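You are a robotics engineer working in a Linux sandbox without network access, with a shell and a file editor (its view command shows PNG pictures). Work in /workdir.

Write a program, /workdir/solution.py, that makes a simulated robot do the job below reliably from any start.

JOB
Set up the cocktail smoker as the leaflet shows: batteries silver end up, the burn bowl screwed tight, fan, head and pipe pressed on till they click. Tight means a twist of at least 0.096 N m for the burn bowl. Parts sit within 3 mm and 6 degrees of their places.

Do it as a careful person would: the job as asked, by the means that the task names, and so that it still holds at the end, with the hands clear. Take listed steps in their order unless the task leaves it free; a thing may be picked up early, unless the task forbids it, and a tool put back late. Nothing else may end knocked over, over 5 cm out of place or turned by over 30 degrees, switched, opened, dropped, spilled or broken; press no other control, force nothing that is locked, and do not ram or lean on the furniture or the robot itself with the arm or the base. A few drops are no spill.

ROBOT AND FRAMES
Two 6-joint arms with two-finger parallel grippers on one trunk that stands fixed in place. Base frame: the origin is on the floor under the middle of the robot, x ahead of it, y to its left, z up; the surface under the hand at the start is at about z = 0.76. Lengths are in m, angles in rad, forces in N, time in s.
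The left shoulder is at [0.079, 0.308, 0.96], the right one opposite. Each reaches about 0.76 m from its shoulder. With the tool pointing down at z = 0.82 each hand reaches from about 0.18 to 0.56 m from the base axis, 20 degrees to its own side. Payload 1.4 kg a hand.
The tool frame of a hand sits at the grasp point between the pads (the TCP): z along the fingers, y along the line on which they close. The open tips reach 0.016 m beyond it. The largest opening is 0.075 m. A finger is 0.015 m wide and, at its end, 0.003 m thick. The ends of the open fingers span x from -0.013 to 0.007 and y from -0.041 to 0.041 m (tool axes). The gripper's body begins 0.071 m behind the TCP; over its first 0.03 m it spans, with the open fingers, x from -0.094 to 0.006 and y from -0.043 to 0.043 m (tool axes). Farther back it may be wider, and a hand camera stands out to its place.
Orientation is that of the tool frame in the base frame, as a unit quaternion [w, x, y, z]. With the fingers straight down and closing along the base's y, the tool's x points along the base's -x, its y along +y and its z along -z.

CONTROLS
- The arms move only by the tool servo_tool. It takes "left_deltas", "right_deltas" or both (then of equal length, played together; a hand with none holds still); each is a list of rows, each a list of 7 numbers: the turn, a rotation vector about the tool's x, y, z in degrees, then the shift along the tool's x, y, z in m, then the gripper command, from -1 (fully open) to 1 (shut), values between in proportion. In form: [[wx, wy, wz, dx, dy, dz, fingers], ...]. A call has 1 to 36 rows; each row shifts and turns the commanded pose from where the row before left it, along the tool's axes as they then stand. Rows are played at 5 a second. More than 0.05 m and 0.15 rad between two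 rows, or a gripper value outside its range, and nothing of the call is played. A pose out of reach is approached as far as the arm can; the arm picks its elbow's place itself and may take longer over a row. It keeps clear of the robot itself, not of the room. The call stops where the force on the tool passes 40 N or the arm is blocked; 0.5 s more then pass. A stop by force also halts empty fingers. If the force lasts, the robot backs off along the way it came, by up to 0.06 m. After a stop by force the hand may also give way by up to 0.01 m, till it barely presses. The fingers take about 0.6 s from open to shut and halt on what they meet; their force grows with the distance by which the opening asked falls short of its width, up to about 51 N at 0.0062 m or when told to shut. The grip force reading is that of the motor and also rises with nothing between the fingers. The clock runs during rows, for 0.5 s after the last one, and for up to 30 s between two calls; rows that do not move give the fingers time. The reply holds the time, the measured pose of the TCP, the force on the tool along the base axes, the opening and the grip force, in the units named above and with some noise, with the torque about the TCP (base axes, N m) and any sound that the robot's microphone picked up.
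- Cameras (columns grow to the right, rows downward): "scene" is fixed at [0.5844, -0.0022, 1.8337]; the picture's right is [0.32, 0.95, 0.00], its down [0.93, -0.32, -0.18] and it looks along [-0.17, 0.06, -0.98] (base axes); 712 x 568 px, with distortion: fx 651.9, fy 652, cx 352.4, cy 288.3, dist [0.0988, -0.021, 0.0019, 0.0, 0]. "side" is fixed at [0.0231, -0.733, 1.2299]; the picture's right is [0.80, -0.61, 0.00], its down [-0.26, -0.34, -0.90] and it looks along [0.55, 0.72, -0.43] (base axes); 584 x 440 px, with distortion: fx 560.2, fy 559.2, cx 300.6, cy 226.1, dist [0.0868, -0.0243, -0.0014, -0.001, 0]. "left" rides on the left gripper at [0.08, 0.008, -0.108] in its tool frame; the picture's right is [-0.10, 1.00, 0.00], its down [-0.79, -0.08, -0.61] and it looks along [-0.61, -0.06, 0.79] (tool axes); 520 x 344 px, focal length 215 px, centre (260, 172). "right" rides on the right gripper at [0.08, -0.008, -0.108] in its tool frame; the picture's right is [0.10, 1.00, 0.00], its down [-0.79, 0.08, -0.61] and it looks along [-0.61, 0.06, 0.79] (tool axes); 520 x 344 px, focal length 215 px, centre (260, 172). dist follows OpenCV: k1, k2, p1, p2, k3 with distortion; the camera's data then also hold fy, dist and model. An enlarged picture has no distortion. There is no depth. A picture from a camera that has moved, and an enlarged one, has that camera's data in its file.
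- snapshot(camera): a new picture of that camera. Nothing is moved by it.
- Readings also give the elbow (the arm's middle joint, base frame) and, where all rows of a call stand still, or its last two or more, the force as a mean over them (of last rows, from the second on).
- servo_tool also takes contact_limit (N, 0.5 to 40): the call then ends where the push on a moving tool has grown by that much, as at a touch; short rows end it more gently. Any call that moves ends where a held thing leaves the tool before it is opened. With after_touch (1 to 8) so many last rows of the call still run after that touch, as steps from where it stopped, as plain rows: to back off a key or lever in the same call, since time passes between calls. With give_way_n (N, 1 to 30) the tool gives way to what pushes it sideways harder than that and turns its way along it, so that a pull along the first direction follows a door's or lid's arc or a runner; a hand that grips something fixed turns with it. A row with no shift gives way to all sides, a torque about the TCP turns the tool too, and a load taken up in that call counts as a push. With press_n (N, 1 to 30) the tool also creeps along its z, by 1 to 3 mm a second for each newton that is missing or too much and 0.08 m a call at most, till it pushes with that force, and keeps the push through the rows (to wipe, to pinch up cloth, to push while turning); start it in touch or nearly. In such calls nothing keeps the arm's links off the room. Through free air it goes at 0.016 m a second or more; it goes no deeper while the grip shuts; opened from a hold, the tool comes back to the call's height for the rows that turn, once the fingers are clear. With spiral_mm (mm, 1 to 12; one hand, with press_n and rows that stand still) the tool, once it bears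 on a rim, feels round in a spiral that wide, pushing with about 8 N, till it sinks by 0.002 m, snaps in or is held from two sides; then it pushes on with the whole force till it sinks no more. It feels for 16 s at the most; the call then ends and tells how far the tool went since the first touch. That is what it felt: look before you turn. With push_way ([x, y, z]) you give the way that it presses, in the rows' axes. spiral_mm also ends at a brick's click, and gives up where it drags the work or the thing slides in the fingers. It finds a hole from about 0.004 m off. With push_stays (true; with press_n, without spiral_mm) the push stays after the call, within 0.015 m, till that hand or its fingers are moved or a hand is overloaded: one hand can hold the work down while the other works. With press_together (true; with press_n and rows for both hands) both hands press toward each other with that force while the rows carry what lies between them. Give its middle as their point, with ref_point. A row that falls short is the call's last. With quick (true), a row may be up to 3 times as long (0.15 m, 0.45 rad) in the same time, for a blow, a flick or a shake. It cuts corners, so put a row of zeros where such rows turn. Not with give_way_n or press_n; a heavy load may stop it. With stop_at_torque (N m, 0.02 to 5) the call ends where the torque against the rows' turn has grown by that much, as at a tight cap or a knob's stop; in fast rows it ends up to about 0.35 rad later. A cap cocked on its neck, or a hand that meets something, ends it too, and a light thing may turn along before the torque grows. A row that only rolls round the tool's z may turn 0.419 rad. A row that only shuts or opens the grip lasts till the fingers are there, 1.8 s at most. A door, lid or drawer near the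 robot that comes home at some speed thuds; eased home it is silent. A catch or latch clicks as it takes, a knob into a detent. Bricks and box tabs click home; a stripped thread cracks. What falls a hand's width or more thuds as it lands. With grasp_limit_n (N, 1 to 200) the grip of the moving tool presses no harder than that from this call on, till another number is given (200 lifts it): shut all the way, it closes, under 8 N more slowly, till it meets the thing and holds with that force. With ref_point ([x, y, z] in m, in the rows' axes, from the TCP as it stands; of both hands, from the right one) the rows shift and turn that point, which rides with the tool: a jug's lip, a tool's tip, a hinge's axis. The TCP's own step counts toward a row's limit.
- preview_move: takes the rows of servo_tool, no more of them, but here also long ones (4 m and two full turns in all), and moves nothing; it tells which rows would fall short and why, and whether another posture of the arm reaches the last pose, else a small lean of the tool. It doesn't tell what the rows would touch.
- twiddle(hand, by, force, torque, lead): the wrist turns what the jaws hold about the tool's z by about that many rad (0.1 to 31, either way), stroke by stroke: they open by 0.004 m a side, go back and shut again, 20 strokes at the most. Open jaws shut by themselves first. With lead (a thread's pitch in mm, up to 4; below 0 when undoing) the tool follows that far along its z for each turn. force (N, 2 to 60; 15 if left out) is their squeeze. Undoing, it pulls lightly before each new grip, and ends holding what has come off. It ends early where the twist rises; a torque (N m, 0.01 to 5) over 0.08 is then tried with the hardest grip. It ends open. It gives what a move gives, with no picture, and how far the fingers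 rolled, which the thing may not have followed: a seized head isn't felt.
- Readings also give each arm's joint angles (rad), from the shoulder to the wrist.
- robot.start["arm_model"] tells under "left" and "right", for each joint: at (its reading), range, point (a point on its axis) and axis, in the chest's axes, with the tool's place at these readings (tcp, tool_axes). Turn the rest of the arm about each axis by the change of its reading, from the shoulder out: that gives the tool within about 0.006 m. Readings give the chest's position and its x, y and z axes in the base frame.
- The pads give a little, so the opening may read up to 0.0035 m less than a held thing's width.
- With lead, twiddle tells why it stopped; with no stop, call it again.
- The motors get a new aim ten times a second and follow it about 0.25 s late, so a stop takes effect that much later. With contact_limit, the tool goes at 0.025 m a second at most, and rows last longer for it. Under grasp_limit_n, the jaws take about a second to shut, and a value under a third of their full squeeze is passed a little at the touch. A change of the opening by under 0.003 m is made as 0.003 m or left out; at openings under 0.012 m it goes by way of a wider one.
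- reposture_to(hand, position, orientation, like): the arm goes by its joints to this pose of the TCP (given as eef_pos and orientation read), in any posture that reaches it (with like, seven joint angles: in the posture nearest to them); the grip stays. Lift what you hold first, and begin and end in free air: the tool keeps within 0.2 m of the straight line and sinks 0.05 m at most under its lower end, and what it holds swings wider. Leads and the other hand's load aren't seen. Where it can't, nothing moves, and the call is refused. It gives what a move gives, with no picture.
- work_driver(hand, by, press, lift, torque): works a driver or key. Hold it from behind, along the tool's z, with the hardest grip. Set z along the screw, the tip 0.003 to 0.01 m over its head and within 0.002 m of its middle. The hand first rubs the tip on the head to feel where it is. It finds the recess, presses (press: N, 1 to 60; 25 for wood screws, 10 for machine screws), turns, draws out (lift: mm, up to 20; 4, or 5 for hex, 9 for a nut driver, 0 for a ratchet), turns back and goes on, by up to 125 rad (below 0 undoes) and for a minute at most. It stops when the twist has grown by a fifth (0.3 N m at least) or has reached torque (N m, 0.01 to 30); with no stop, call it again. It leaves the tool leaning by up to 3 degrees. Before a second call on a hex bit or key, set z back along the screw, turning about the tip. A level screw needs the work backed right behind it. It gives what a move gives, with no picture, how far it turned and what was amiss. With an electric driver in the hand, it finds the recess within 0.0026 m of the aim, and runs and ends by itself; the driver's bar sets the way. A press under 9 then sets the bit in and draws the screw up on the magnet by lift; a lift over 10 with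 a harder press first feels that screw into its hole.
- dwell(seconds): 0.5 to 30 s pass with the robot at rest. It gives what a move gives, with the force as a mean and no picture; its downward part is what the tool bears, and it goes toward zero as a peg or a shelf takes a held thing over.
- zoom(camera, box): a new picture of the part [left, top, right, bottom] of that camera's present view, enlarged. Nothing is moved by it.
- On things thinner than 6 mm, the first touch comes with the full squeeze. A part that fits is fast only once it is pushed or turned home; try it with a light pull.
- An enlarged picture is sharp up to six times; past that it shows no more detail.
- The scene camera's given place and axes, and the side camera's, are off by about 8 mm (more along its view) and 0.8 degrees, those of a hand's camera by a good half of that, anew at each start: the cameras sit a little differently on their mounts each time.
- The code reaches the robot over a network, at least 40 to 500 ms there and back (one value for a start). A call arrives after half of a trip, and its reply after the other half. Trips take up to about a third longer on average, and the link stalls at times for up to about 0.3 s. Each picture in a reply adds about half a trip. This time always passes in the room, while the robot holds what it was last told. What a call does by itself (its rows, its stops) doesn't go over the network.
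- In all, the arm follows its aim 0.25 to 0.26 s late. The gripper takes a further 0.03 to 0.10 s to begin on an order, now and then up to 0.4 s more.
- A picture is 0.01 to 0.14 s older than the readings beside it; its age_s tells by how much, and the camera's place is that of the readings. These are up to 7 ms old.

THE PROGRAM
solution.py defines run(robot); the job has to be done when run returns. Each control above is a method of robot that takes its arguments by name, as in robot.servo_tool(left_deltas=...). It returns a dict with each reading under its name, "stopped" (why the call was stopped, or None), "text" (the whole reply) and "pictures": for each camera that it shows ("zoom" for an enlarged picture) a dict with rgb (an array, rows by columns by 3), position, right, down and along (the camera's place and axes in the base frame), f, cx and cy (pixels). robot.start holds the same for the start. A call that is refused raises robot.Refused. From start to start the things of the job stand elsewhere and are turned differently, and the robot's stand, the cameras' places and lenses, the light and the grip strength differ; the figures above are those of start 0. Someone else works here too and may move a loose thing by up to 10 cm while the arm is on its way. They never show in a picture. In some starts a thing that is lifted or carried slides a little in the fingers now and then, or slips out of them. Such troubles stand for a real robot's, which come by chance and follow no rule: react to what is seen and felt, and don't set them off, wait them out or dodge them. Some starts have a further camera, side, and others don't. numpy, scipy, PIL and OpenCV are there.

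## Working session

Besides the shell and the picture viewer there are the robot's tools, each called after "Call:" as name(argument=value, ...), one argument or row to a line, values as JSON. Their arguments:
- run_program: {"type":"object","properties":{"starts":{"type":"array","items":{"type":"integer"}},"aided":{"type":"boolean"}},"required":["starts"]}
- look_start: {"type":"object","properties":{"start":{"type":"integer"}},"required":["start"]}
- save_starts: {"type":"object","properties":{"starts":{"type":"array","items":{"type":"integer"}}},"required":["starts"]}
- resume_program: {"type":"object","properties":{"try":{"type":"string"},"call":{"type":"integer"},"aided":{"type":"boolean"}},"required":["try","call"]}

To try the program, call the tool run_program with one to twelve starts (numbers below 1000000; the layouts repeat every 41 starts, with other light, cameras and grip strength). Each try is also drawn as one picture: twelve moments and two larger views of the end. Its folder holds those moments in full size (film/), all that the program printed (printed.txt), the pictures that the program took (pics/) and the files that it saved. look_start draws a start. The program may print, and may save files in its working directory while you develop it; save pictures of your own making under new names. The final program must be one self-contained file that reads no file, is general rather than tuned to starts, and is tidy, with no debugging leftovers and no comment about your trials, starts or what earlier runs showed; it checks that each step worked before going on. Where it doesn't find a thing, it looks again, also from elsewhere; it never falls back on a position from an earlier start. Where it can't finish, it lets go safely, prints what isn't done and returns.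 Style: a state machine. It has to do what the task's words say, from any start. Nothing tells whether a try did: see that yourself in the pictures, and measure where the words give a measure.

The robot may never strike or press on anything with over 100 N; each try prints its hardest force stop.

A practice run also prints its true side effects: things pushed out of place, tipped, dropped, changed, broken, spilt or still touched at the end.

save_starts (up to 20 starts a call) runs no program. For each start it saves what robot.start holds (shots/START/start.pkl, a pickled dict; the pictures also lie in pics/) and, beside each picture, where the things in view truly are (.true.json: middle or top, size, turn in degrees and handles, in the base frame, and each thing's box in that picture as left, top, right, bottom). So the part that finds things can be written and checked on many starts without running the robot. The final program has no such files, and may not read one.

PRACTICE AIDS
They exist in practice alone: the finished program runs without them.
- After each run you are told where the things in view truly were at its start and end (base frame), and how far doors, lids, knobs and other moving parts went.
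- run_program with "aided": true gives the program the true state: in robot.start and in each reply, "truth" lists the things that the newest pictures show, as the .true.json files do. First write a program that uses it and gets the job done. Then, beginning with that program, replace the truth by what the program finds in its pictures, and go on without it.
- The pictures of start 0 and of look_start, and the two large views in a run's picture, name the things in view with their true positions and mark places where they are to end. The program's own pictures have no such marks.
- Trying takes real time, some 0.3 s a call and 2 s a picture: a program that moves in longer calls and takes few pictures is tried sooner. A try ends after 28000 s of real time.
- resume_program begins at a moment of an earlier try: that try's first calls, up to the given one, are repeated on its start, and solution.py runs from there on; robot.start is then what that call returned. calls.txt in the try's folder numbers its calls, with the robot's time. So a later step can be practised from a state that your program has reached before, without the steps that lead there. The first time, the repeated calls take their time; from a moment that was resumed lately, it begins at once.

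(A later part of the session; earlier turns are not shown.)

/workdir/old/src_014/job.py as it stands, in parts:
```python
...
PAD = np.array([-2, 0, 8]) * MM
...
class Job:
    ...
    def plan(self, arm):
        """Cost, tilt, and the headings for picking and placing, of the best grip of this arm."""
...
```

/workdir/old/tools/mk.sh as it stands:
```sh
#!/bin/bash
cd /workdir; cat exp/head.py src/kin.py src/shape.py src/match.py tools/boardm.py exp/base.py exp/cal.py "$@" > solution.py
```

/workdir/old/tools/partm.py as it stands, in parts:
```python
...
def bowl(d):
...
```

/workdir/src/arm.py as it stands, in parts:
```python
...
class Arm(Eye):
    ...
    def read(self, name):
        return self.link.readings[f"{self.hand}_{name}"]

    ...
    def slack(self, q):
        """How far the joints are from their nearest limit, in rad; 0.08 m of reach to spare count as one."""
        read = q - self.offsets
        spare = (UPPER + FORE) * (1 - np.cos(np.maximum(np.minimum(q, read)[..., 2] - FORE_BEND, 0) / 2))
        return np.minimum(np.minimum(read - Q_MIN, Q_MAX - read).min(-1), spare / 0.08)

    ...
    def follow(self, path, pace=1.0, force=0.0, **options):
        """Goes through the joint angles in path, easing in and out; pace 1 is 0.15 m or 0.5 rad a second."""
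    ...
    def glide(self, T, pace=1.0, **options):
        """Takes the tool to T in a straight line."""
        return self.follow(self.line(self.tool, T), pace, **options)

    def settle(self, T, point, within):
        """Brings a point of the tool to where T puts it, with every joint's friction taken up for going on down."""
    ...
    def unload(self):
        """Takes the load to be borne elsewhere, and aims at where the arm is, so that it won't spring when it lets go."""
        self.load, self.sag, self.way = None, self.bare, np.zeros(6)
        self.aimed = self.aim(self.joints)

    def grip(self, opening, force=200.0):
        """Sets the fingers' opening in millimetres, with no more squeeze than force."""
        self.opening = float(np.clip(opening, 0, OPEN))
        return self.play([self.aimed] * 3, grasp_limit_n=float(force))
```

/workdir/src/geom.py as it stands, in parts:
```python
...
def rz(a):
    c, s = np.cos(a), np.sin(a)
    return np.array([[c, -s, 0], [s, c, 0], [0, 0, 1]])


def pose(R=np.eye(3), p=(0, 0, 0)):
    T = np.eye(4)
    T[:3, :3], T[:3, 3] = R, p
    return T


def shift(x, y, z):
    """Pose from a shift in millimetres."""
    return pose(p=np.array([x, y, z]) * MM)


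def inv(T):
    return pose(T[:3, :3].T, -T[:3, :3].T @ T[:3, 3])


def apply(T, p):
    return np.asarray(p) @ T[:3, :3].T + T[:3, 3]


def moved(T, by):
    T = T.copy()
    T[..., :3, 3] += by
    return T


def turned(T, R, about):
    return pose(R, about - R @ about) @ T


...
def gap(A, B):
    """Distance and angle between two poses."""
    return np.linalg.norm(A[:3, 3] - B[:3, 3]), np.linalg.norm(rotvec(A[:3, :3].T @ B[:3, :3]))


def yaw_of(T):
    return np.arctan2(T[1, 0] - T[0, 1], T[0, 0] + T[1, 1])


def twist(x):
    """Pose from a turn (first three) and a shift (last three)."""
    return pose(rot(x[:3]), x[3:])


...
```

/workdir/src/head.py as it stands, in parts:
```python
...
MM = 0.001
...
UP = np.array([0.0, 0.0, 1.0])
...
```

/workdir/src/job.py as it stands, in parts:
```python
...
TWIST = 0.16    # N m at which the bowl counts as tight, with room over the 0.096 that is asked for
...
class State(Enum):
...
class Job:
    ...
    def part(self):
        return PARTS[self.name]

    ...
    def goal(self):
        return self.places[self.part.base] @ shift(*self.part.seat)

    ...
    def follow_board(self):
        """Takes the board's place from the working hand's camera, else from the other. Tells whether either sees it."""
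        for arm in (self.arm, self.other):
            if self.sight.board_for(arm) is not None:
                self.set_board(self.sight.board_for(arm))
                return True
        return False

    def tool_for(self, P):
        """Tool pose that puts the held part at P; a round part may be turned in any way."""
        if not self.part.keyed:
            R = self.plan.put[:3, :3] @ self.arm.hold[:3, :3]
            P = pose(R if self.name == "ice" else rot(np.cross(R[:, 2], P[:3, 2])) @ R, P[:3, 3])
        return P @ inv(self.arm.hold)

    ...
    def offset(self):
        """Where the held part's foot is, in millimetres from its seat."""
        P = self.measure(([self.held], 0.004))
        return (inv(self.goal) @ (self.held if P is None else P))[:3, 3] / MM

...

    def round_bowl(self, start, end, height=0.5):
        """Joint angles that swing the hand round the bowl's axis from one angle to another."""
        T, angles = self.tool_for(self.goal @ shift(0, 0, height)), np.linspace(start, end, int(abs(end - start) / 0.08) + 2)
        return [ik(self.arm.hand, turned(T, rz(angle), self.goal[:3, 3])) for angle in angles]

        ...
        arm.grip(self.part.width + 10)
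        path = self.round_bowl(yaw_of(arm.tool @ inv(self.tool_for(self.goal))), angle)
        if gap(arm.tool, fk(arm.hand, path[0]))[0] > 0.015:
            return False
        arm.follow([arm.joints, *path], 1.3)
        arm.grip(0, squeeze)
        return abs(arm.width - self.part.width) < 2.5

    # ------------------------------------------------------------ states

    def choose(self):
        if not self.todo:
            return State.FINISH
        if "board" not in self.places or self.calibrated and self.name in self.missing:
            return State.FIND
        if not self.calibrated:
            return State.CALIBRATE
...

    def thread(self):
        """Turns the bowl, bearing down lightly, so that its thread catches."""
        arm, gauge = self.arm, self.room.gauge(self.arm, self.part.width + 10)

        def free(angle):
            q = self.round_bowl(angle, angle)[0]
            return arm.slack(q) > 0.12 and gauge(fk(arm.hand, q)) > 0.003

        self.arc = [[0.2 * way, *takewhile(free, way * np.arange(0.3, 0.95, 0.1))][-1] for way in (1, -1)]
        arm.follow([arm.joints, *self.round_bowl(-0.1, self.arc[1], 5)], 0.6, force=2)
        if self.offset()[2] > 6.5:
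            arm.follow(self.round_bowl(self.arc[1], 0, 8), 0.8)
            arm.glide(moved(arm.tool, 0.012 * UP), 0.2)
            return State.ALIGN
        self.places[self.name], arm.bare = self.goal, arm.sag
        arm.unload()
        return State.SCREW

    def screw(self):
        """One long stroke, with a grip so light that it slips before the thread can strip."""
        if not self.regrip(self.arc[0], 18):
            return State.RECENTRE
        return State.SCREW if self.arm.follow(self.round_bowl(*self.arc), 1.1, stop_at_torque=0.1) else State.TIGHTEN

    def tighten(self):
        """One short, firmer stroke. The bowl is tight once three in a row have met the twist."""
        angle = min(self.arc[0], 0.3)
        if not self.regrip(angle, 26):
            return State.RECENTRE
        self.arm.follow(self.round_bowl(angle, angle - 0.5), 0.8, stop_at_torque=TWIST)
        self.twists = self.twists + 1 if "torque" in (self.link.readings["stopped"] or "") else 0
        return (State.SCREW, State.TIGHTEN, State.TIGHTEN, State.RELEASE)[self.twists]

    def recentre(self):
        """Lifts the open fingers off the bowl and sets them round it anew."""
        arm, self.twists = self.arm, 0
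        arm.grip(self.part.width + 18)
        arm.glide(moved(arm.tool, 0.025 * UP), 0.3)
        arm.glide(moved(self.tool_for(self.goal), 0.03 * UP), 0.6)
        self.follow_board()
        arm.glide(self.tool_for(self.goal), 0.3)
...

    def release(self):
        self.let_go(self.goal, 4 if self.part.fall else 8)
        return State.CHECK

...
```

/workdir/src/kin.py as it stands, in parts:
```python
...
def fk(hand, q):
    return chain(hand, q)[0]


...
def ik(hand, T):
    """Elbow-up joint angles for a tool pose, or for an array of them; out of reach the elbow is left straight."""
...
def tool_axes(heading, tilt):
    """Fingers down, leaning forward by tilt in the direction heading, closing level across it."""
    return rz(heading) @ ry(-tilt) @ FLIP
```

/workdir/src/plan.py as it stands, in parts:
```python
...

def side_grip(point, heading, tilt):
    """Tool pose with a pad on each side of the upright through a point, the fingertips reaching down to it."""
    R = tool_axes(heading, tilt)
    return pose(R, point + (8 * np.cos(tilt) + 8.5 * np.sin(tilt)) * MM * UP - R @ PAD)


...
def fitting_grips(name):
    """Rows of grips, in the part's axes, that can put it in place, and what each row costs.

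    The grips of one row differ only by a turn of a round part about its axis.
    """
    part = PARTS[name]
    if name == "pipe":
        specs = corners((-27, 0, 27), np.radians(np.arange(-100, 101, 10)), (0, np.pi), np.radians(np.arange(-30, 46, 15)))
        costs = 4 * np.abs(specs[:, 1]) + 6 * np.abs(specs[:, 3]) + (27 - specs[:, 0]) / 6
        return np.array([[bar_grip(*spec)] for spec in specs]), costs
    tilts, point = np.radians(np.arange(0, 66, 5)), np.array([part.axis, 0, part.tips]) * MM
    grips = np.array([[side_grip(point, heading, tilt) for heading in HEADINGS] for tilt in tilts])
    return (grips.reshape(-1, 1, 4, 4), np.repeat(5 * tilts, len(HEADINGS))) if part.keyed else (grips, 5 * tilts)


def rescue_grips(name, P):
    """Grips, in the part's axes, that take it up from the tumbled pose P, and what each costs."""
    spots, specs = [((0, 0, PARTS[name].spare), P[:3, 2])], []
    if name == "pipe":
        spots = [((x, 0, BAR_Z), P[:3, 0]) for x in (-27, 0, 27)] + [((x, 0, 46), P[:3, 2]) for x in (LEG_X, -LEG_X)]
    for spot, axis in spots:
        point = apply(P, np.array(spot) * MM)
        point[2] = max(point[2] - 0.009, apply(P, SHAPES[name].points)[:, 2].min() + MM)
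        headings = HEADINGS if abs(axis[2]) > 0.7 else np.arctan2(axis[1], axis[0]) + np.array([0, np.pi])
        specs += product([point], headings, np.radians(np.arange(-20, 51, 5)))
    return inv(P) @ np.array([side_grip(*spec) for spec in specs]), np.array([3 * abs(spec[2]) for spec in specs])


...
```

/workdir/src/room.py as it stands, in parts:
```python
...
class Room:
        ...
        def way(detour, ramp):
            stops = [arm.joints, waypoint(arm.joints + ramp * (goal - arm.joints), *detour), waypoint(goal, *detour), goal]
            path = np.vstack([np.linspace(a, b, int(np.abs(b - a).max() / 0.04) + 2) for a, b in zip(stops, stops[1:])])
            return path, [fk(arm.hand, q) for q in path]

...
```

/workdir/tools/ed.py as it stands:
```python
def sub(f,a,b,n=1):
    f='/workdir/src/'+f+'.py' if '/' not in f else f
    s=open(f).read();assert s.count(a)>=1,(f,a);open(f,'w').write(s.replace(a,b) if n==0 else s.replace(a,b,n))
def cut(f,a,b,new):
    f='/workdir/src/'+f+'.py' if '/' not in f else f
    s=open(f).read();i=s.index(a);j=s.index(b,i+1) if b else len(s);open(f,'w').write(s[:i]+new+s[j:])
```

```bash
cd /workdir && cp -r src old/src_038pre && cat > tmp/e.py <<'EOF'
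exec(open('tools/ed.py').read())
sub('src/plan.py','''def side_grip(point, heading, tilt):
    """Tool pose with a pad on each side of the upright through a point, the fingertips reaching down to it."""
    R = tool_axes(heading, tilt)
    return pose(R, point + (8 * np.cos(tilt) + 8.5 * np.sin(tilt)) * MM * UP - R @ PAD)
''','''def side_grip(point, R):
    """Tool pose with the axes R and a pad on each side of the upright through a point, the fingertips reaching down to it."""
    return pose(R, point - R[2] @ [8.5, 0, 8] * MM * UP - R @ PAD)
''')
sub('src/plan.py','side_grip(point, heading, tilt) for heading','side_grip(point, tool_axes(heading, tilt)) for heading')
sub('src/plan.py','''    return inv(P) @ np.array([side_grip(*spec) for spec in specs]), np.array([3 * abs(spec[2]) for spec in specs])
''','''    grips = np.array([side_grip(point, tool_axes(heading, tilt)) for point, heading, tilt in specs])
    return inv(P) @ grips, np.array([3 * abs(tilt) for _, _, tilt in specs])
''')
cut('src/job.py','    def round_bowl(','    # ------------------------------------------------------------ states','''    def round_bowl(self, start, end, height=0.0):
        """Joint angles that swing the hand round the bowl's axis from one angle to another."""
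        T, angles = self.tool_for(self.goal @ shift(0, 0, height)), np.linspace(start, end, int(abs(end - start) / 0.08) + 2)
        return [ik(self.arm.hand, turned(T, rz(angle), self.goal[:3, 3])) for angle in angles]

    def free_arc(self):
        """The angles between which the open hand can swing round the bowl."""
        arm, gauge = self.arm, self.room.gauge(self.arm, self.part.width + 14)

        def free(angle):
            q = self.round_bowl(angle, angle)[0]
            return arm.slack(q) > 0.12 and gauge(fk(arm.hand, q)) > 0.003

        return [[0.2 * way, *takewhile(free, way * np.arange(0.3, 0.95, 0.1))][-1] for way in (1, -1)]

    def regrip(self, angle, squeeze):
        """Opens the fingers, swings them round the bowl and shuts them again. Tells whether they hold it."""
        arm = self.arm
        arm.grip(self.part.width + 14)
        path = self.round_bowl(yaw_of(arm.tool @ inv(self.tool_for(self.goal))), angle)
        start, end = fk(arm.hand, path[0]), fk(arm.hand, path[-1])
        if np.linalg.norm((arm.tool - start)[:2, 3]) > 0.012:
            return False
        arm.follow([arm.joints, *path], 1.3)
        if gap(arm.tool, end)[0] > 0.003:
            arm.settle(end, PAD, 1.5 * MM)
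        arm.grip(0, squeeze)
        return abs(arm.width - self.part.width) < 2.5

    def stroke(self, start, end, pace, twist):
        """Turns the gripped bowl from one angle toward another. Tells whether it has met the twist on the way."""
        self.arm.follow(self.round_bowl(start, end), pace, stop_at_torque=twist)
        return "torque" in (self.link.readings["stopped"] or "") and abs(self.arm.width - self.part.width) < 2.5

''')
cut('src/job.py','    def thread(','    def release(','''    def thread(self):
        """Turns the bowl, bearing down lightly, so that its thread catches. From then on it is gripped lower down."""
        arm, end = self.arm, self.free_arc()[1]
        arm.follow([arm.joints, *self.round_bowl(-0.1, end, 5)], 0.6, force=2)
        if self.offset()[2] > 6.5:
            arm.follow(self.round_bowl(end, 0, 8), 0.8)
            arm.glide(moved(arm.tool, 0.012 * UP), 0.2)
            return State.ALIGN
        arm.bare, arm.hold = arm.sag, inv(side_grip(apply(self.goal, 7 * MM * UP), self.plan.put[:3, :3])) @ self.goal
        arm.unload()
        self.arc = self.free_arc()
        self.places[self.name] = self.goal
        return State.SCREW

    def screw(self):
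        """One long stroke, with a grip so light that it slips before the thread can strip."""
        if not self.regrip(self.arc[0], 18):
            return State.RECENTRE
        return State.TIGHTEN if self.stroke(*self.arc, 1.1, 0.1) else State.SCREW

    def tighten(self):
        """One short, firmer stroke. The bowl is tight once three in a row have met the twist."""
        angle = min(self.arc[0], 0.3)
        if not self.regrip(angle, 26):
            return State.RECENTRE
        self.twists = self.twists + 1 if self.stroke(angle, angle - 0.5, 0.8, TWIST) else 0
        return (State.SCREW, State.TIGHTEN, State.TIGHTEN, State.RELEASE)[self.twists]

    def recentre(self):
        """Lifts the open fingers off the bowl and sets them round it anew."""
        arm, self.twists = self.arm, self.twists % 3
        arm.grip(self.part.width + 18)
        arm.glide(moved(arm.tool, 0.03 * UP), 0.3)
        arm.glide(moved(self.tool_for(self.goal), 0.035 * UP), 0.6)
        self.sight.boards.clear()
        self.follow_board()
        arm.glide(self.tool_for(self.goal), 0.3)
        return State.TIGHTEN if self.twists else State.SCREW

''')
EOF
python tmp/e.py; cat tools/ed.py; cat src/room.py; cat src/sight.py
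```

```text
def sub(f,a,b,n=1):
    f='/workdir/src/'+f+'.py' if '/' not in f else f
    s=open(f).read();assert s.count(a)>=1,(f,a);open(f,'w').write(s.replace(a,b) if n==0 else s.replace(a,b,n))
def cut(f,a,b,new):
    f='/workdir/src/'+f+'.py' if '/' not in f else f
    s=open(f).read();i=s.index(a);j=s.index(b,i+1) if b else len(s);open(f,'w').write(s[:i]+new+s[j:])


# ---------------------------------------------------------------- keeping clear

FAR = 0.06
DETOURS = ((0, 0, 0), (0.04, 0, 0), (0.08, 0, 0), (0.08, 0.05, 0), (0.02, 0, 0.08), (0.12, 0.03, 0),
           (0.02, 0.14, 0), (0.12, 0.09, 0), (0.08, 0.03, 0.1), (0.17, 0.07, 0),
           (0.22, 0.12, 0))    # up, toward the shoulder, to the arm's own side


def skin(block, step):
    """Points over the faces of a block that is given by its eight corners."""
    block = block.reshape(2, 2, 2, 3)
    sizes = [np.linalg.norm(np.diff(block, axis=k), axis=-1).max() for k in range(3)]
    grid = np.array(list(product(*[np.linspace(0, 1, int(size / step) + 2) for size in sizes])))
    grid = grid[((grid == 0) | (grid == 1)).any(1)]
    return np.einsum("ni,nj,nk,ijkd->nd", *np.stack([1 - grid, grid], -1).transpose(1, 0, 2), block)


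@lru_cache(None)
def hand_skin(width):
    return np.vstack([skin(block, np.clip(4 - block[:, 2].max() / 6, 4, 14)) for block in hand_blocks(width)]) * MM


def headroom(points, tools):
    """How far the points of a hand are from coming too near the table, at a tool pose or at each of several."""
    return (tools[..., 2, :3] @ points.T + tools[..., 2, 3:] - TABLE + np.clip(points[:, 2], -0.01, 0.012)).min(-1)


class Room:
    """Where the things stand, and ways for the hands among them."""

    def __init__(self, arms):
        self.arms, self.places = arms, {}

    def standing(self):
        return {name: (SHAPES[name], T) for name, T in {"fixtures": UPRIGHT, **self.places}.items()}

    def bodies(self, but=None):
        """Shapes and poses of the standing things, and of the hands and their loads save for the arm but."""
        found = self.standing()
        for arm in self.arms.values():
            if arm is not but:
                found[arm.hand] = hand_shape(round(max(arm.width, 0))), arm.tool
                if arm.load:
                    found[arm.load] = SHAPES[arm.load], arm.tool @ arm.hold
        return found

    def ground(self, point):
        """Height of what lies under a point: one of the wooden plates, or the table."""
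        for name, top in (("board", DECK), ("rack", RACK_TOP), ("stand", RACK_TOP)):
            if name in self.places and (np.abs(apply(inv(self.places[name]), point)[:2]) < SHAPES[name].box[1, :2]).all():
                return TABLE + top * MM
        return TABLE

    @staticmethod
    def clearance(points, bodies):
        least = FAR
        for shape, T in bodies:
            least = shape.distance(apply(inv(T), points), least)
        return least

    def gauge(self, arm, width, ignore=()):
        """A function that tells how near this hand, at a tool pose, comes to anything; its tips may touch the table."""
        bodies, points = [body for name, body in self.bodies(arm).items() if name not in ignore], hand_skin(round(width))
        return lambda T: min(self.clearance(apply(T, points), bodies), headroom(points, T))

    def route(self, arm, goal, margin):
        """Joint angles from here to goal: the shortest way, or with a load the lowest, that keeps the margin.

        If none does, it is the clearest.
        """
        points = hand_skin(round(max(arm.width, 0) if arm.load else arm.opening))
        if arm.load:
            points = np.vstack([points, apply(arm.hold, SHAPES[arm.load].points)])
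        bodies = list(self.bodies(arm).values())

        def room_at(T):
            return min(self.clearance(apply(T, points), bodies), apply(T, points)[:, 2].min() - TABLE)

        def waypoint(q, lift, back, aside):
            T = fk(arm.hand, q)
            inward = (shoulder(arm.hand) - T[:3, 3]) * [1, 1, 0]
            inward = unit(inward) * np.clip(T[0, 3] - 0.33 if arm.load else np.linalg.norm(inward) - 0.24, 0, back)
            T = moved(T, inward + [0, aside * SIDE[arm.hand], max(min(end[2, 3] for end in ends) + lift - T[2, 3], 0)])
            return np.clip(ik(arm.hand, T), np.minimum(Q_MIN + arm.offsets + [0.1, 0.1, 0.5, 0.1, 0.1, 0.1], q),
                           np.maximum(Q_MAX + arm.offsets - 0.08, q))

        def way(detour, ramp):
            stops = [arm.joints, waypoint(arm.joints + ramp * (goal - arm.joints), *detour), waypoint(goal, *detour), goal]
            path = np.vstack([np.linspace(a, b, int(np.abs(b - a).max() / 0.04) + 2) for a, b in zip(stops, stops[1:])])
            return path, [fk(arm.hand, q) for q in path]

        ends = [fk(arm.hand, q) for q in (arm.joints, goal)]
        tight = [(T, min(room_at(T) - 0.002, 0.8 * room_at(T))) for T in ends]
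        ways, spares = [way(*spec) for spec in product(DETOURS, (0.7, 0.35, 0) if arm.load else [0])], []
        if arm.load:
            ways.sort(key=lambda way: sum(gap(A, B)[0] * (B[2, 3] - TABLE) for A, B in zip(way[1], way[1][1:])))
        for path, tools in ways:
            spares.append(min(room_at(T) - min(margin, *(room + 0.2 * gap(T, end)[0] for end, room in tight)) for T in tools))
            if spares[-1] >= 0:
                return path
        return ways[np.argmax(spares - np.linspace(0, 0.008, len(ways)))][0]

    def travel(self, arm, T, margin=0.03):
        if not arm.follow(self.route(arm, ik(arm.hand, T), margin), 0.8 if arm.load else 1.2):
            raise Blocked
        arm.anchor()

    def hover(self, arm, x, y, z, tilt):
        """Takes the hand to a place in the air on its own side, facing away from its shoulder."""
        spot = np.array([x, y * SIDE[arm.hand], z])
        T = pose(tool_axes(bearing(arm.hand, spot), tilt), spot)
        if gap(arm.tool, T)[0] > 0.02:
            self.travel(arm, T, 0.04)

    def park(self, arm):
        self.hover(arm, 0.2, 0.44, 1.08, 0.55)


# ---------------------------------------------------------------- seeing

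Search = namedtuple("Search", "span step grain least")
SEARCHES = {"rack": Search(360, 8, 4, 0.55), "first battery": Search(1, 1, 1.2, 0.55),
            "second battery": Search(1, 1, 1.2, 0.55), "pellet": Search(1, 1, 1.2, 0.6), "stand": Search(360, 8, 4, 0.5),
            "pipe": Search(360, 5, 2, 0.55), "head": Search(360, 12, 3, 0.55), "fan": Search(36, 12, 1.5, 0.6),
            "bowl": Search(1, 1, 1.5, 0.55), "mould": Search(1, 1, 2, 0.6), "ice": Search(1, 1, 1.5, 0.55),
            "dome": Search(1, 1, 3, 0.53), "glass": Search(1, 1, 2, 0.42)}
TURNS = {"fan": (-9, 0, 9, 18), "head": (-8, -4, 0, 4, 8), "pipe": (-6, -3, 0, 3, 6), "stand": (-6, -3, 0, 3, 6)}
LOOKOUTS = ((0.33, 0.3, 1.05, 0.4), (0.33, 0.14, 1.02, 0.2), (0.44, 0.36, 1.0, 0.5), (0.27, 0.32, 1.0, 0.1))
BOARD_VIEWS = ((10, 0, 0.16, 0.17), (25, 30, 0.12, 0.15), (20, -40, 0.12, 0.16), (30, 0, 0.08, 0.14),
               (0, 0, 0.22, 0.14), (5, 25, 0.2, 0.2), (35, -20, 0.1, 0.19))


def upright(T):
    return T[2, 2] > 0.7


def on_ground(T, height):
    return pose(rz(yaw_of(T)), [*T[:2, 3], height])


class Sight:
    """Takes pictures, finds the things in them, and calibrates the arms."""

    def __init__(self, link, room):
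        self.link, self.room = link, room
        self.scene, self.landmark = Eye(link, "scene"), SHAPES["board"]
        self.sightings, self.fingers, self.boards = [], {}, {}

    def overview(self, eye, count):
        """A camera's whole view, put together from count by count enlarged parts."""
        boxes = [np.r_[np.maximum(eye.frame * at / count - 4, 0), np.minimum(eye.frame * (at + 1) / count + 4, eye.frame)]
                 for at in corners(range(count), range(count))]
        return View(mosaic([eye.picture(box) for box in boxes]), eye.camera)

    def look(self, eye, points=None, margin=0.0):
        """A view from a camera, enlarged on the points if there are any."""
        box = None
        if points is not None:
            c = apply(inv(eye.camera), points)
            depth = np.maximum(c[:, 2:], 0.03)
            pixels, pad = eye.centre + eye.f * c[:, :2] / depth, eye.f * margin / depth.min()
            low, high = np.clip([pixels.min(0) - pad, pixels.max(0) + pad], 0, eye.frame)
            half = eye.frame / 2 * np.clip(((high - low) / eye.frame).max(), 1 / 6, 1)
            middle = np.clip((low + high) / 2, half, eye.frame - half)
            box = np.r_[middle - half, middle + half]
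        view = View(eye.picture(box), eye.camera)
        view.blockers = list(self.room.bodies().values())
        return view

    def prospect(self, arm, T, *hands):
        """The view, without a picture, that a hand would have at the tool pose T, past these other hands."""
        view = View({"rgb": np.zeros((*arm.frame[::-1], 0)), "f": arm.f, "cx": arm.centre[0], "cy": arm.centre[1]},
                    T @ arm.mount)
        view.blockers = [*self.room.standing().values(), *hands]
        return view

    def overviews(self, first):
        """Views of the table, one after another: from the scene camera, then from the hands, first one first."""
        arms = sorted(self.room.arms.values(), key=lambda arm: arm is not first)
        for arm in arms:
            self.room.park(arm)
        yield self.overview(self.scene, 3)
        for lookout, arm in product(LOOKOUTS, arms):
            if not arm.load:
                arm.opening = OPEN
                self.room.hover(arm, *lookout)
                yield self.overview(arm, 3)

    def spot(self, view, shape, search, shunned):
        """Best fit of a shape that stands on the table or on a plate, clear of the other things and the shunned places."""
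        reach = np.clip((view.eye[2] - TABLE) * (0.09 if search.span > 1 else 0.055), 0.03, 0.1)
        spots = corners(np.arange(0.26 + reach, 0.82, 2 * reach), np.arange(-0.55 + reach, 0.58, 2 * reach), [TABLE])
        spots = spots[view.inside(view.project(spots), -0.1 * view.size.max())]
        poses = [pose(rz(a), p) for a in np.radians(np.arange(0, search.span, search.step)) for p in spots]
        view.blockers = others = list(self.room.bodies().values())

        def grounded(T):
            T = moved(T, (view.eye - T[:3, 3]) * (self.room.ground(T[:3, 3]) - TABLE) / (view.eye[2] - TABLE))
            free = (all(np.linalg.norm(T[:2, 3] - place[:2]) > max(0.7 * shape.box[1, 0], 0.02) for place in shunned)
                    and self.room.clearance(apply(T, shape.points), others) > -0.015
                    and self.room.clearance(apply(T, [shape.middle]), others) > 0)
            return T if free and view.share(shape, T) > 0.4 else None

        found = sweep(view, shape, poses, 1.45 * reach, search.grain * MM, best=8, grounded=grounded)
        fits = [refine([view], shape, T, spread((0.3, 0.3, 6), (6, 6, 2)), 0.006, rounds=4) for T in found]
        return best_fit([fit._replace(support=fit.support - 0.3 * (1 - view.share(shape, fit.pose)) ** 2) for fit in fits])

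    def register(self, view):
        """Puts a view's camera right by the board, and places the board if it is missing. Tells whether it is seen."""
        places, search = self.room.places, Search(360, 6, 5, 0.55)
        known = places.pop("board", None)
        B = self.spot(view, self.landmark, search, []).pose
        starts = [moved(B, (view.eye - B[:3, 3]) * part) for part in np.linspace(-0.045, 0.045, 7)]
        fit = best_fit([refine([view], self.landmark, T, spread(1, 15), 0.004, rounds=4) for T in starts])
        if fit.support > search.least:
            known = on_ground(fit.pose, TABLE) if known is None else known
            view.camera = known @ inv(fit.pose) @ view.camera
        if known is not None:
            places["board"] = known
        return fit.support > search.least

    def survey(self, view, layouts, shunned, margin):
        """Places the things of whichever layout fits a view from above best, if by more than the margin so far.

        Gives the margin by which their best fit has passed.
        """
        name, places = next(iter(layouts[0])), self.room.places
        found = {member: places.pop(member) for member in layouts[0] if member in places}
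        view = view.matte() if name == "pipe" else view
        for layout in layouts:
            search = SEARCHES[name]
            if abs(layout[name][2, 2]) < 0.7 and search.span < 360:
                search = search._replace(span=360, step=12)
            fit = self.spot(view, Shape.joined([(SHAPES[member], at) for member, at in layout.items()]), search, shunned)
            if fit.support - search.least > margin:
                T = on_ground(fit.pose, self.room.ground(fit.pose[:3, 3]))
                found, margin = {member: T @ at for member, at in layout.items()}, fit.support - search.least
        places.update(found)
        return margin

    def vantage(self, arm, target, tilt, swing, back, up):
        """Tool pose that lies back from and above the target, or None if the arm can't be there."""
        heading = bearing(arm.hand, target) + np.radians(swing) * np.array([0.6, 1])
        T = pose(tool_axes(heading[1], np.radians(tilt)), target + up * UP - back * rz(heading[0])[:, 0])
        free = arm.slack(ik(arm.hand, T)) > 0.12 and self.room.gauge(arm, OPEN)(T) > 0.035
        return T if free else None

    def post(self, arm, worker, tools, staying):
        """The tool pose from which a hand best sees the board and the load of the working hand at its tool poses.

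        Poses near the present one are worth so much more as staying says. None if there is no room anywhere.
        """
        shape, hand = SHAPES[worker.load], hand_shape(round(OPEN))
        target = apply(np.mean(tools, 0) @ worker.hold, shape.middle)
        across = unit(target - (tools[-1] @ worker.mount)[:3, 3])

        def worth(T):
            views = [self.prospect(arm, T, (hand, T), (hand_shape(round(worker.width)), tool)) for tool in tools]
            seen = sum(view.share(shape, tool @ worker.hold) for view, tool in zip(views, tools))
            ray = target - views[0].eye
            return (seen + views[-1].share(self.landmark, self.room.places["board"])
                    + np.linalg.norm(np.cross(across, unit(ray))) - 2 * np.linalg.norm(ray)
                    + staying * (gap(arm.tool, T)[0] < 0.001 + 0.05 * (staying < 0)))

        specs = product((25, 45), -SIDE[arm.hand] * np.array([-15, 0, 15, 30, 45]), (0.19, 0.24, 0.29), (0.07, 0.13))
        posts = [T for T in (arm.tool, *(self.vantage(arm, target, *spec) for spec in specs)) if T is not None
                 and self.room.clearance(apply(T, hand_skin(round(OPEN))), [(hand, tool) for tool in tools]) > 0.025]
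        return max(posts, key=worth, default=None)

    def fit_board(self, arm, reach):
        """Fit of the board, within reach of its known place, as this hand's camera sees it."""
        shape, B = self.landmark, self.room.places["board"]
        views = [self.look(arm)]
        rolls = np.radians(np.arange(-9, 10, 3)) if reach > 0.02 else [0.0]
        axis = unit(B[:3, 3] - views[0].eye)
        found = sweep(views[0], shape, [turned(B, rot(axis * a), B[:3, 3]) for a in rolls], reach, 2 * MM)
        B = best_fit([refine(views, shape, T, spread(4, 10), 0.008, rounds=4) for T in found] or
                     [Fit(B, None, 0, 0, 0)]).pose
        for xs, height in (((45, 120), 85), ((-115, -10), 25)):
            views.append(self.look(arm, apply(B, corners(xs, (-35, 35), (15, height)) * MM), 0.005))
        return refine(views, shape, B, spread(4, 10), 0.004)

    def locate(self, views, name, guesses, reach, slack, rests=False):
        """Fit of a thing that is within reach of one of the guessed poses, the first by preference.

        It may lean off that pose by about slack degrees. If it rests on something, it is about as high as guessed.
        A single view is searched at several depths.
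        """
        shape, cov, fits = SHAPES[name], spread((slack, slack, 5), 4), []
        for T in guesses:
            middle, poses = apply(T, shape.middle), [T @ pose(rz(a)) for a in np.radians(TURNS.get(name, [0]))]
            if rests and not upright(T):
                poses += [turned(T, rz(a), middle) for a in (-0.12, -0.06, 0.06, 0.12)]
            rays = [way * unit(views[0].eye - middle) for way in (1, -1) if len(views) == 1]
            poses += [moved(S, 0.8 * reach * ray * [1, 1, not rests]) for S, ray in product(poses, rays)]
            starts = [S for view in views
                      for S in sweep(view, shape, poses, reach, 0.8 * MM, 2 + len(rays), copy if rests else None)]
            fit = best_fit([refine(views, shape, S, cov, 0.002, rounds=4) for S in (T, *starts)])
            starts = [moved(fit.pose, 0.005 * ray) for ray in rays]
            fits.append(best_fit([fit] + [refine(views, shape, S, cov, 0.002, rounds=4) for S in starts]))
        return best_fit(fits) if best_fit(fits).support > fits[0].support + 0.04 else fits[0]

    def board_for(self, arm):
        """Where this hand's camera has the board, or None if it sees too little of it."""
        known = self.boards.get(arm)
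        if known is None or max(gap(known[0], arm.camera)) > 0.0005:
            fits = (self.fit_board(arm, reach) for reach in (0.012, 0.11))
            sound = (fit.pose for fit in fits if fit.support > 0.5 and np.sqrt(np.diag(fit.cov)[3:]).max() < MM)
            self.boards[arm] = arm.camera, next(sound, None)
        return self.boards[arm][1]

    def views_of(self, name, T, reach):
        """Close views of a thing near the pose T on the board, each camera put right by what it sees of the board."""
        views = []
        for arm in self.room.arms.values():
            if self.board_for(arm) is not None:
                change = self.room.places["board"] @ inv(self.board_for(arm))
                views.append(self.look(arm, apply(inv(change) @ T, SHAPES[name].points), reach))
                views[-1].camera = change @ arm.camera
        return views

    def fit_fingers(self, arm, views):
        """Finds the camera's mount from views of the fingers, taken at the present opening."""
        shape, prior = finger_shape(arm.width), inv(arm.given_mount)
        for view in views:
            view.camera, view.blockers = np.eye(4), []
        cov = np.linalg.inv(adjoint(prior)) @ spread(0.6, 4) @ np.linalg.inv(adjoint(prior)).T
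        starts = [moved(prior, np.array(by) * MM) for by in product((-5, 0, 5), repeat=3)]
        fit = best_fit([refine(views, shape, T, cov, 0.003, prior, 4) for T in starts])
        if fit.support > 0.45:
            self.fingers[arm.hand] = fit.pose, fit.cov + spread(0.1, 0.2)
        else:
            self.fingers[arm.hand] = prior, cov
        return fit

    def calibrate(self, arm):
        """Views the board from several sides to find the arm's joint offsets. Tells whether enough views fitted."""
        finger_views, count = [], 0
        arm.opening = 44.0
        for spec in BOARD_VIEWS:
            T = self.vantage(arm, apply(self.room.places["board"], [-0.03 * SIDE[arm.hand], 0, 0.03]), *spec)
            if count == 5 or T is None:
                continue
            self.room.travel(arm, T, 0.04)
            fit = self.fit_board(arm, 0.07 if count == 0 else 0.035 if count == 1 else 0.015)
            finger_views.append(self.look(arm, apply(arm.tool, corners((-25, 7), (-32, 32), (-25, 16)) * MM)))
            if fit.support > 0.6:
                count += 1
                self.sightings.append((arm, arm.joints - arm.offsets, inv(fit.pose) @ arm.camera))
                self.solve()
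        self.fit_fingers(arm, finger_views)
        self.solve()
        return count >= 3

    def calibrate_scene(self):
        view = self.look(self.scene, apply(self.room.places["board"], self.landmark.points), 0.06)
        self.register(view)
        self.scene.mount = view.camera

    def solve(self):
        """Joint offsets, camera mounts and board pose that explain all sightings of the board."""
        arms = list(self.room.arms.values())
        board = self.room.places["board"]
        priors = [self.fingers.get(arm.hand, (inv(arm.given_mount), spread(0.6, 4))) for arm in arms]
        weights = [np.linalg.cholesky(np.linalg.inv(cov)).T for _, cov in priors]

        def unpack(x):
            mounts = [inv(tool @ twist(m)) for (tool, _), m in zip(priors, x[15:].reshape(2, 6))]
            return board @ pose(rz(x[0]), [x[1], x[2], 0]), x[3:15].reshape(2, 6), mounts

        def misses(x):
            B, offsets, mounts = unpack(x)
            out = [x[:3] / [0.015, 0.015, 0.015], x[3:15] / 0.08, weights[0] @ x[15:21], weights[1] @ x[21:]]
            for arm, q, camera in self.sightings:
                k = arms.index(arm)
                miss = untwist(inv(fk(arm.hand, q + offsets[k]) @ mounts[k]) @ B @ camera)
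                out += [np.degrees(miss[:3]) / 0.2, miss[3:] / (0.7 * MM)]
            return np.concatenate(out)

        B, offsets, mounts = unpack(least_squares(misses, np.zeros(27), loss="soft_l1", f_scale=2, x_scale=0.01).x)
        for arm, offset, mount in zip(arms, offsets, mounts):
            arm.offsets, arm.mount = offset, mount
        change = B @ inv(board)
        self.room.places.update({name: change @ T for name, T in self.room.places.items()})
```

```bash
cd /workdir && cat tools/mk.sh && tools/mk.sh exp/dev.py && (time timeout 550 python tools/mock.py 3 from:bowl one 2>&1 | tail -15); cat tools/sum.py
```

```text
#!/bin/bash
cd /workdir; cat $(for f in $(cat src/ORDER); do echo src/$f.py; done) "$@" > solution.py; python -c "exec(open('solution.py').read().replace(\"open('log.txt'\",\"open('/dev/null'\"))"

bowl t=5 ('right', '2.0', '(-18 20)', '(25 20)') None: approach grasp [0.39 0.02 0.96] (-41 25) 56 carry align insert thread screw screw screw screw screw screw screw screw screw tighten tighten tighten release check 
pellet t=177 ('right', '3.8', '(10 25)', '(25 25)') None: approach grasp [0.39 0.02 0.96] (-41 25) 47 carry align insert press release check 
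glass t=215 ('left', '2.7', '(-18 25)', '(-25 25)') None: approach grasp [ 0.4  -0.14  0.9 ] (66 45) 60 carry align insert release check 
ice t=336 ('left', '3.1', '(2 25)', '(-25 25)') None: approach grasp [ 0.4  -0.14  0.9 ] (66 45) 60 carry align insert release check 
dome t=393 ('left', '3.8', '(2 40)', '(-25 40)') None: approach grasp [ 0.35 -0.09  0.96] (36 45) 60 carry align insert release check 
pipe t=518 ('right', '11.7', '(-8 52)', '(-5 50)') ('(101 52)', '(-60 50)'): approach grasp hand_over [ 0.32 -0.19  1.  ] (47 45) 50 carry align insert press release check The smoker is set up.
finish 655.8 177 cpu 32.049317836761475
# one line per part: states and key numbers.  python tools/sum.py RUN...
import sys,re,glob
for r in sys.argv[1:]:
    d=glob.glob(f'/workdir/runs/{r}*')[0];print('#',d.split('/')[-1]);part=None;out=[];st='';n=0;last=''
    def flush():
        if out: print(' ',part,' '.join(out))
        out.clear()
    for l in open(d+'/log.txt'):
        m=re.match(r"== (\w+) \[(.*)\] t ([\d.]+) real (\d+) call (\d+)",l)
        if m:
            if st=='align' and last: out.append('x%d %s'%(n,last))
            st=m[1];n=0;last=''
            if m[2]!=part: flush();part=m[2];out.append('t%.0f'%float(m[3]))
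            if st=='screw' and out[-1].strip('s')=='': out[-1]+='s'
            else: out.append({'screw':'s','grasp':'g','carry':'c','insert':'i','release':'r','press':'p','approach':'a@'+m[5],'tighten':'T'}.get(st,st if st in('align','check','thread','calibrate','hand_over') else st.upper()+'@'+m[5]))
        elif l.startswith('  locate'):
            m=re.search(r' ([\d.]+) (\d+) moved \[(.*?) deg \| (.*?) mm\](?: goal \[(.*?) deg \| (.*?) mm\])? (\d)',l);n+=1
            last='%s/%s(%s)'%(m[1],m[7],m[6] or m[4])
            big=max(abs(float(v)) for v in m[3].split()[:2])>3 or max(abs(float(v)) for v in m[4].split())>4
            if st=='align' and big: out.append('MOVED[%s|%s]'%(m[3],m[4]))
            if st in('approach','hand_over'): out.append(m[1])
            elif st!='align': out.append(last)
        elif l.startswith('  plan'): out.append(re.sub(r"[',]|array|None|\s+$",'',l[7:]))
        elif '!!' in l and 'torque grew' not in l: out.append('!'+l.split(None,2)[2].replace('None','').strip()[:60])
        elif l.startswith('  board'): out.append('B:'+'/'.join(l.split()[1:4]))
        elif 'DROP' in l: out.append('DROP')
        elif 'settle False' in l: out.append('unsettled')
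        elif 'Traceback' in l: out.append('CRASH')
    flush()
real	0m32.443s
user	0m32.587s
sys	0m0.056s
```

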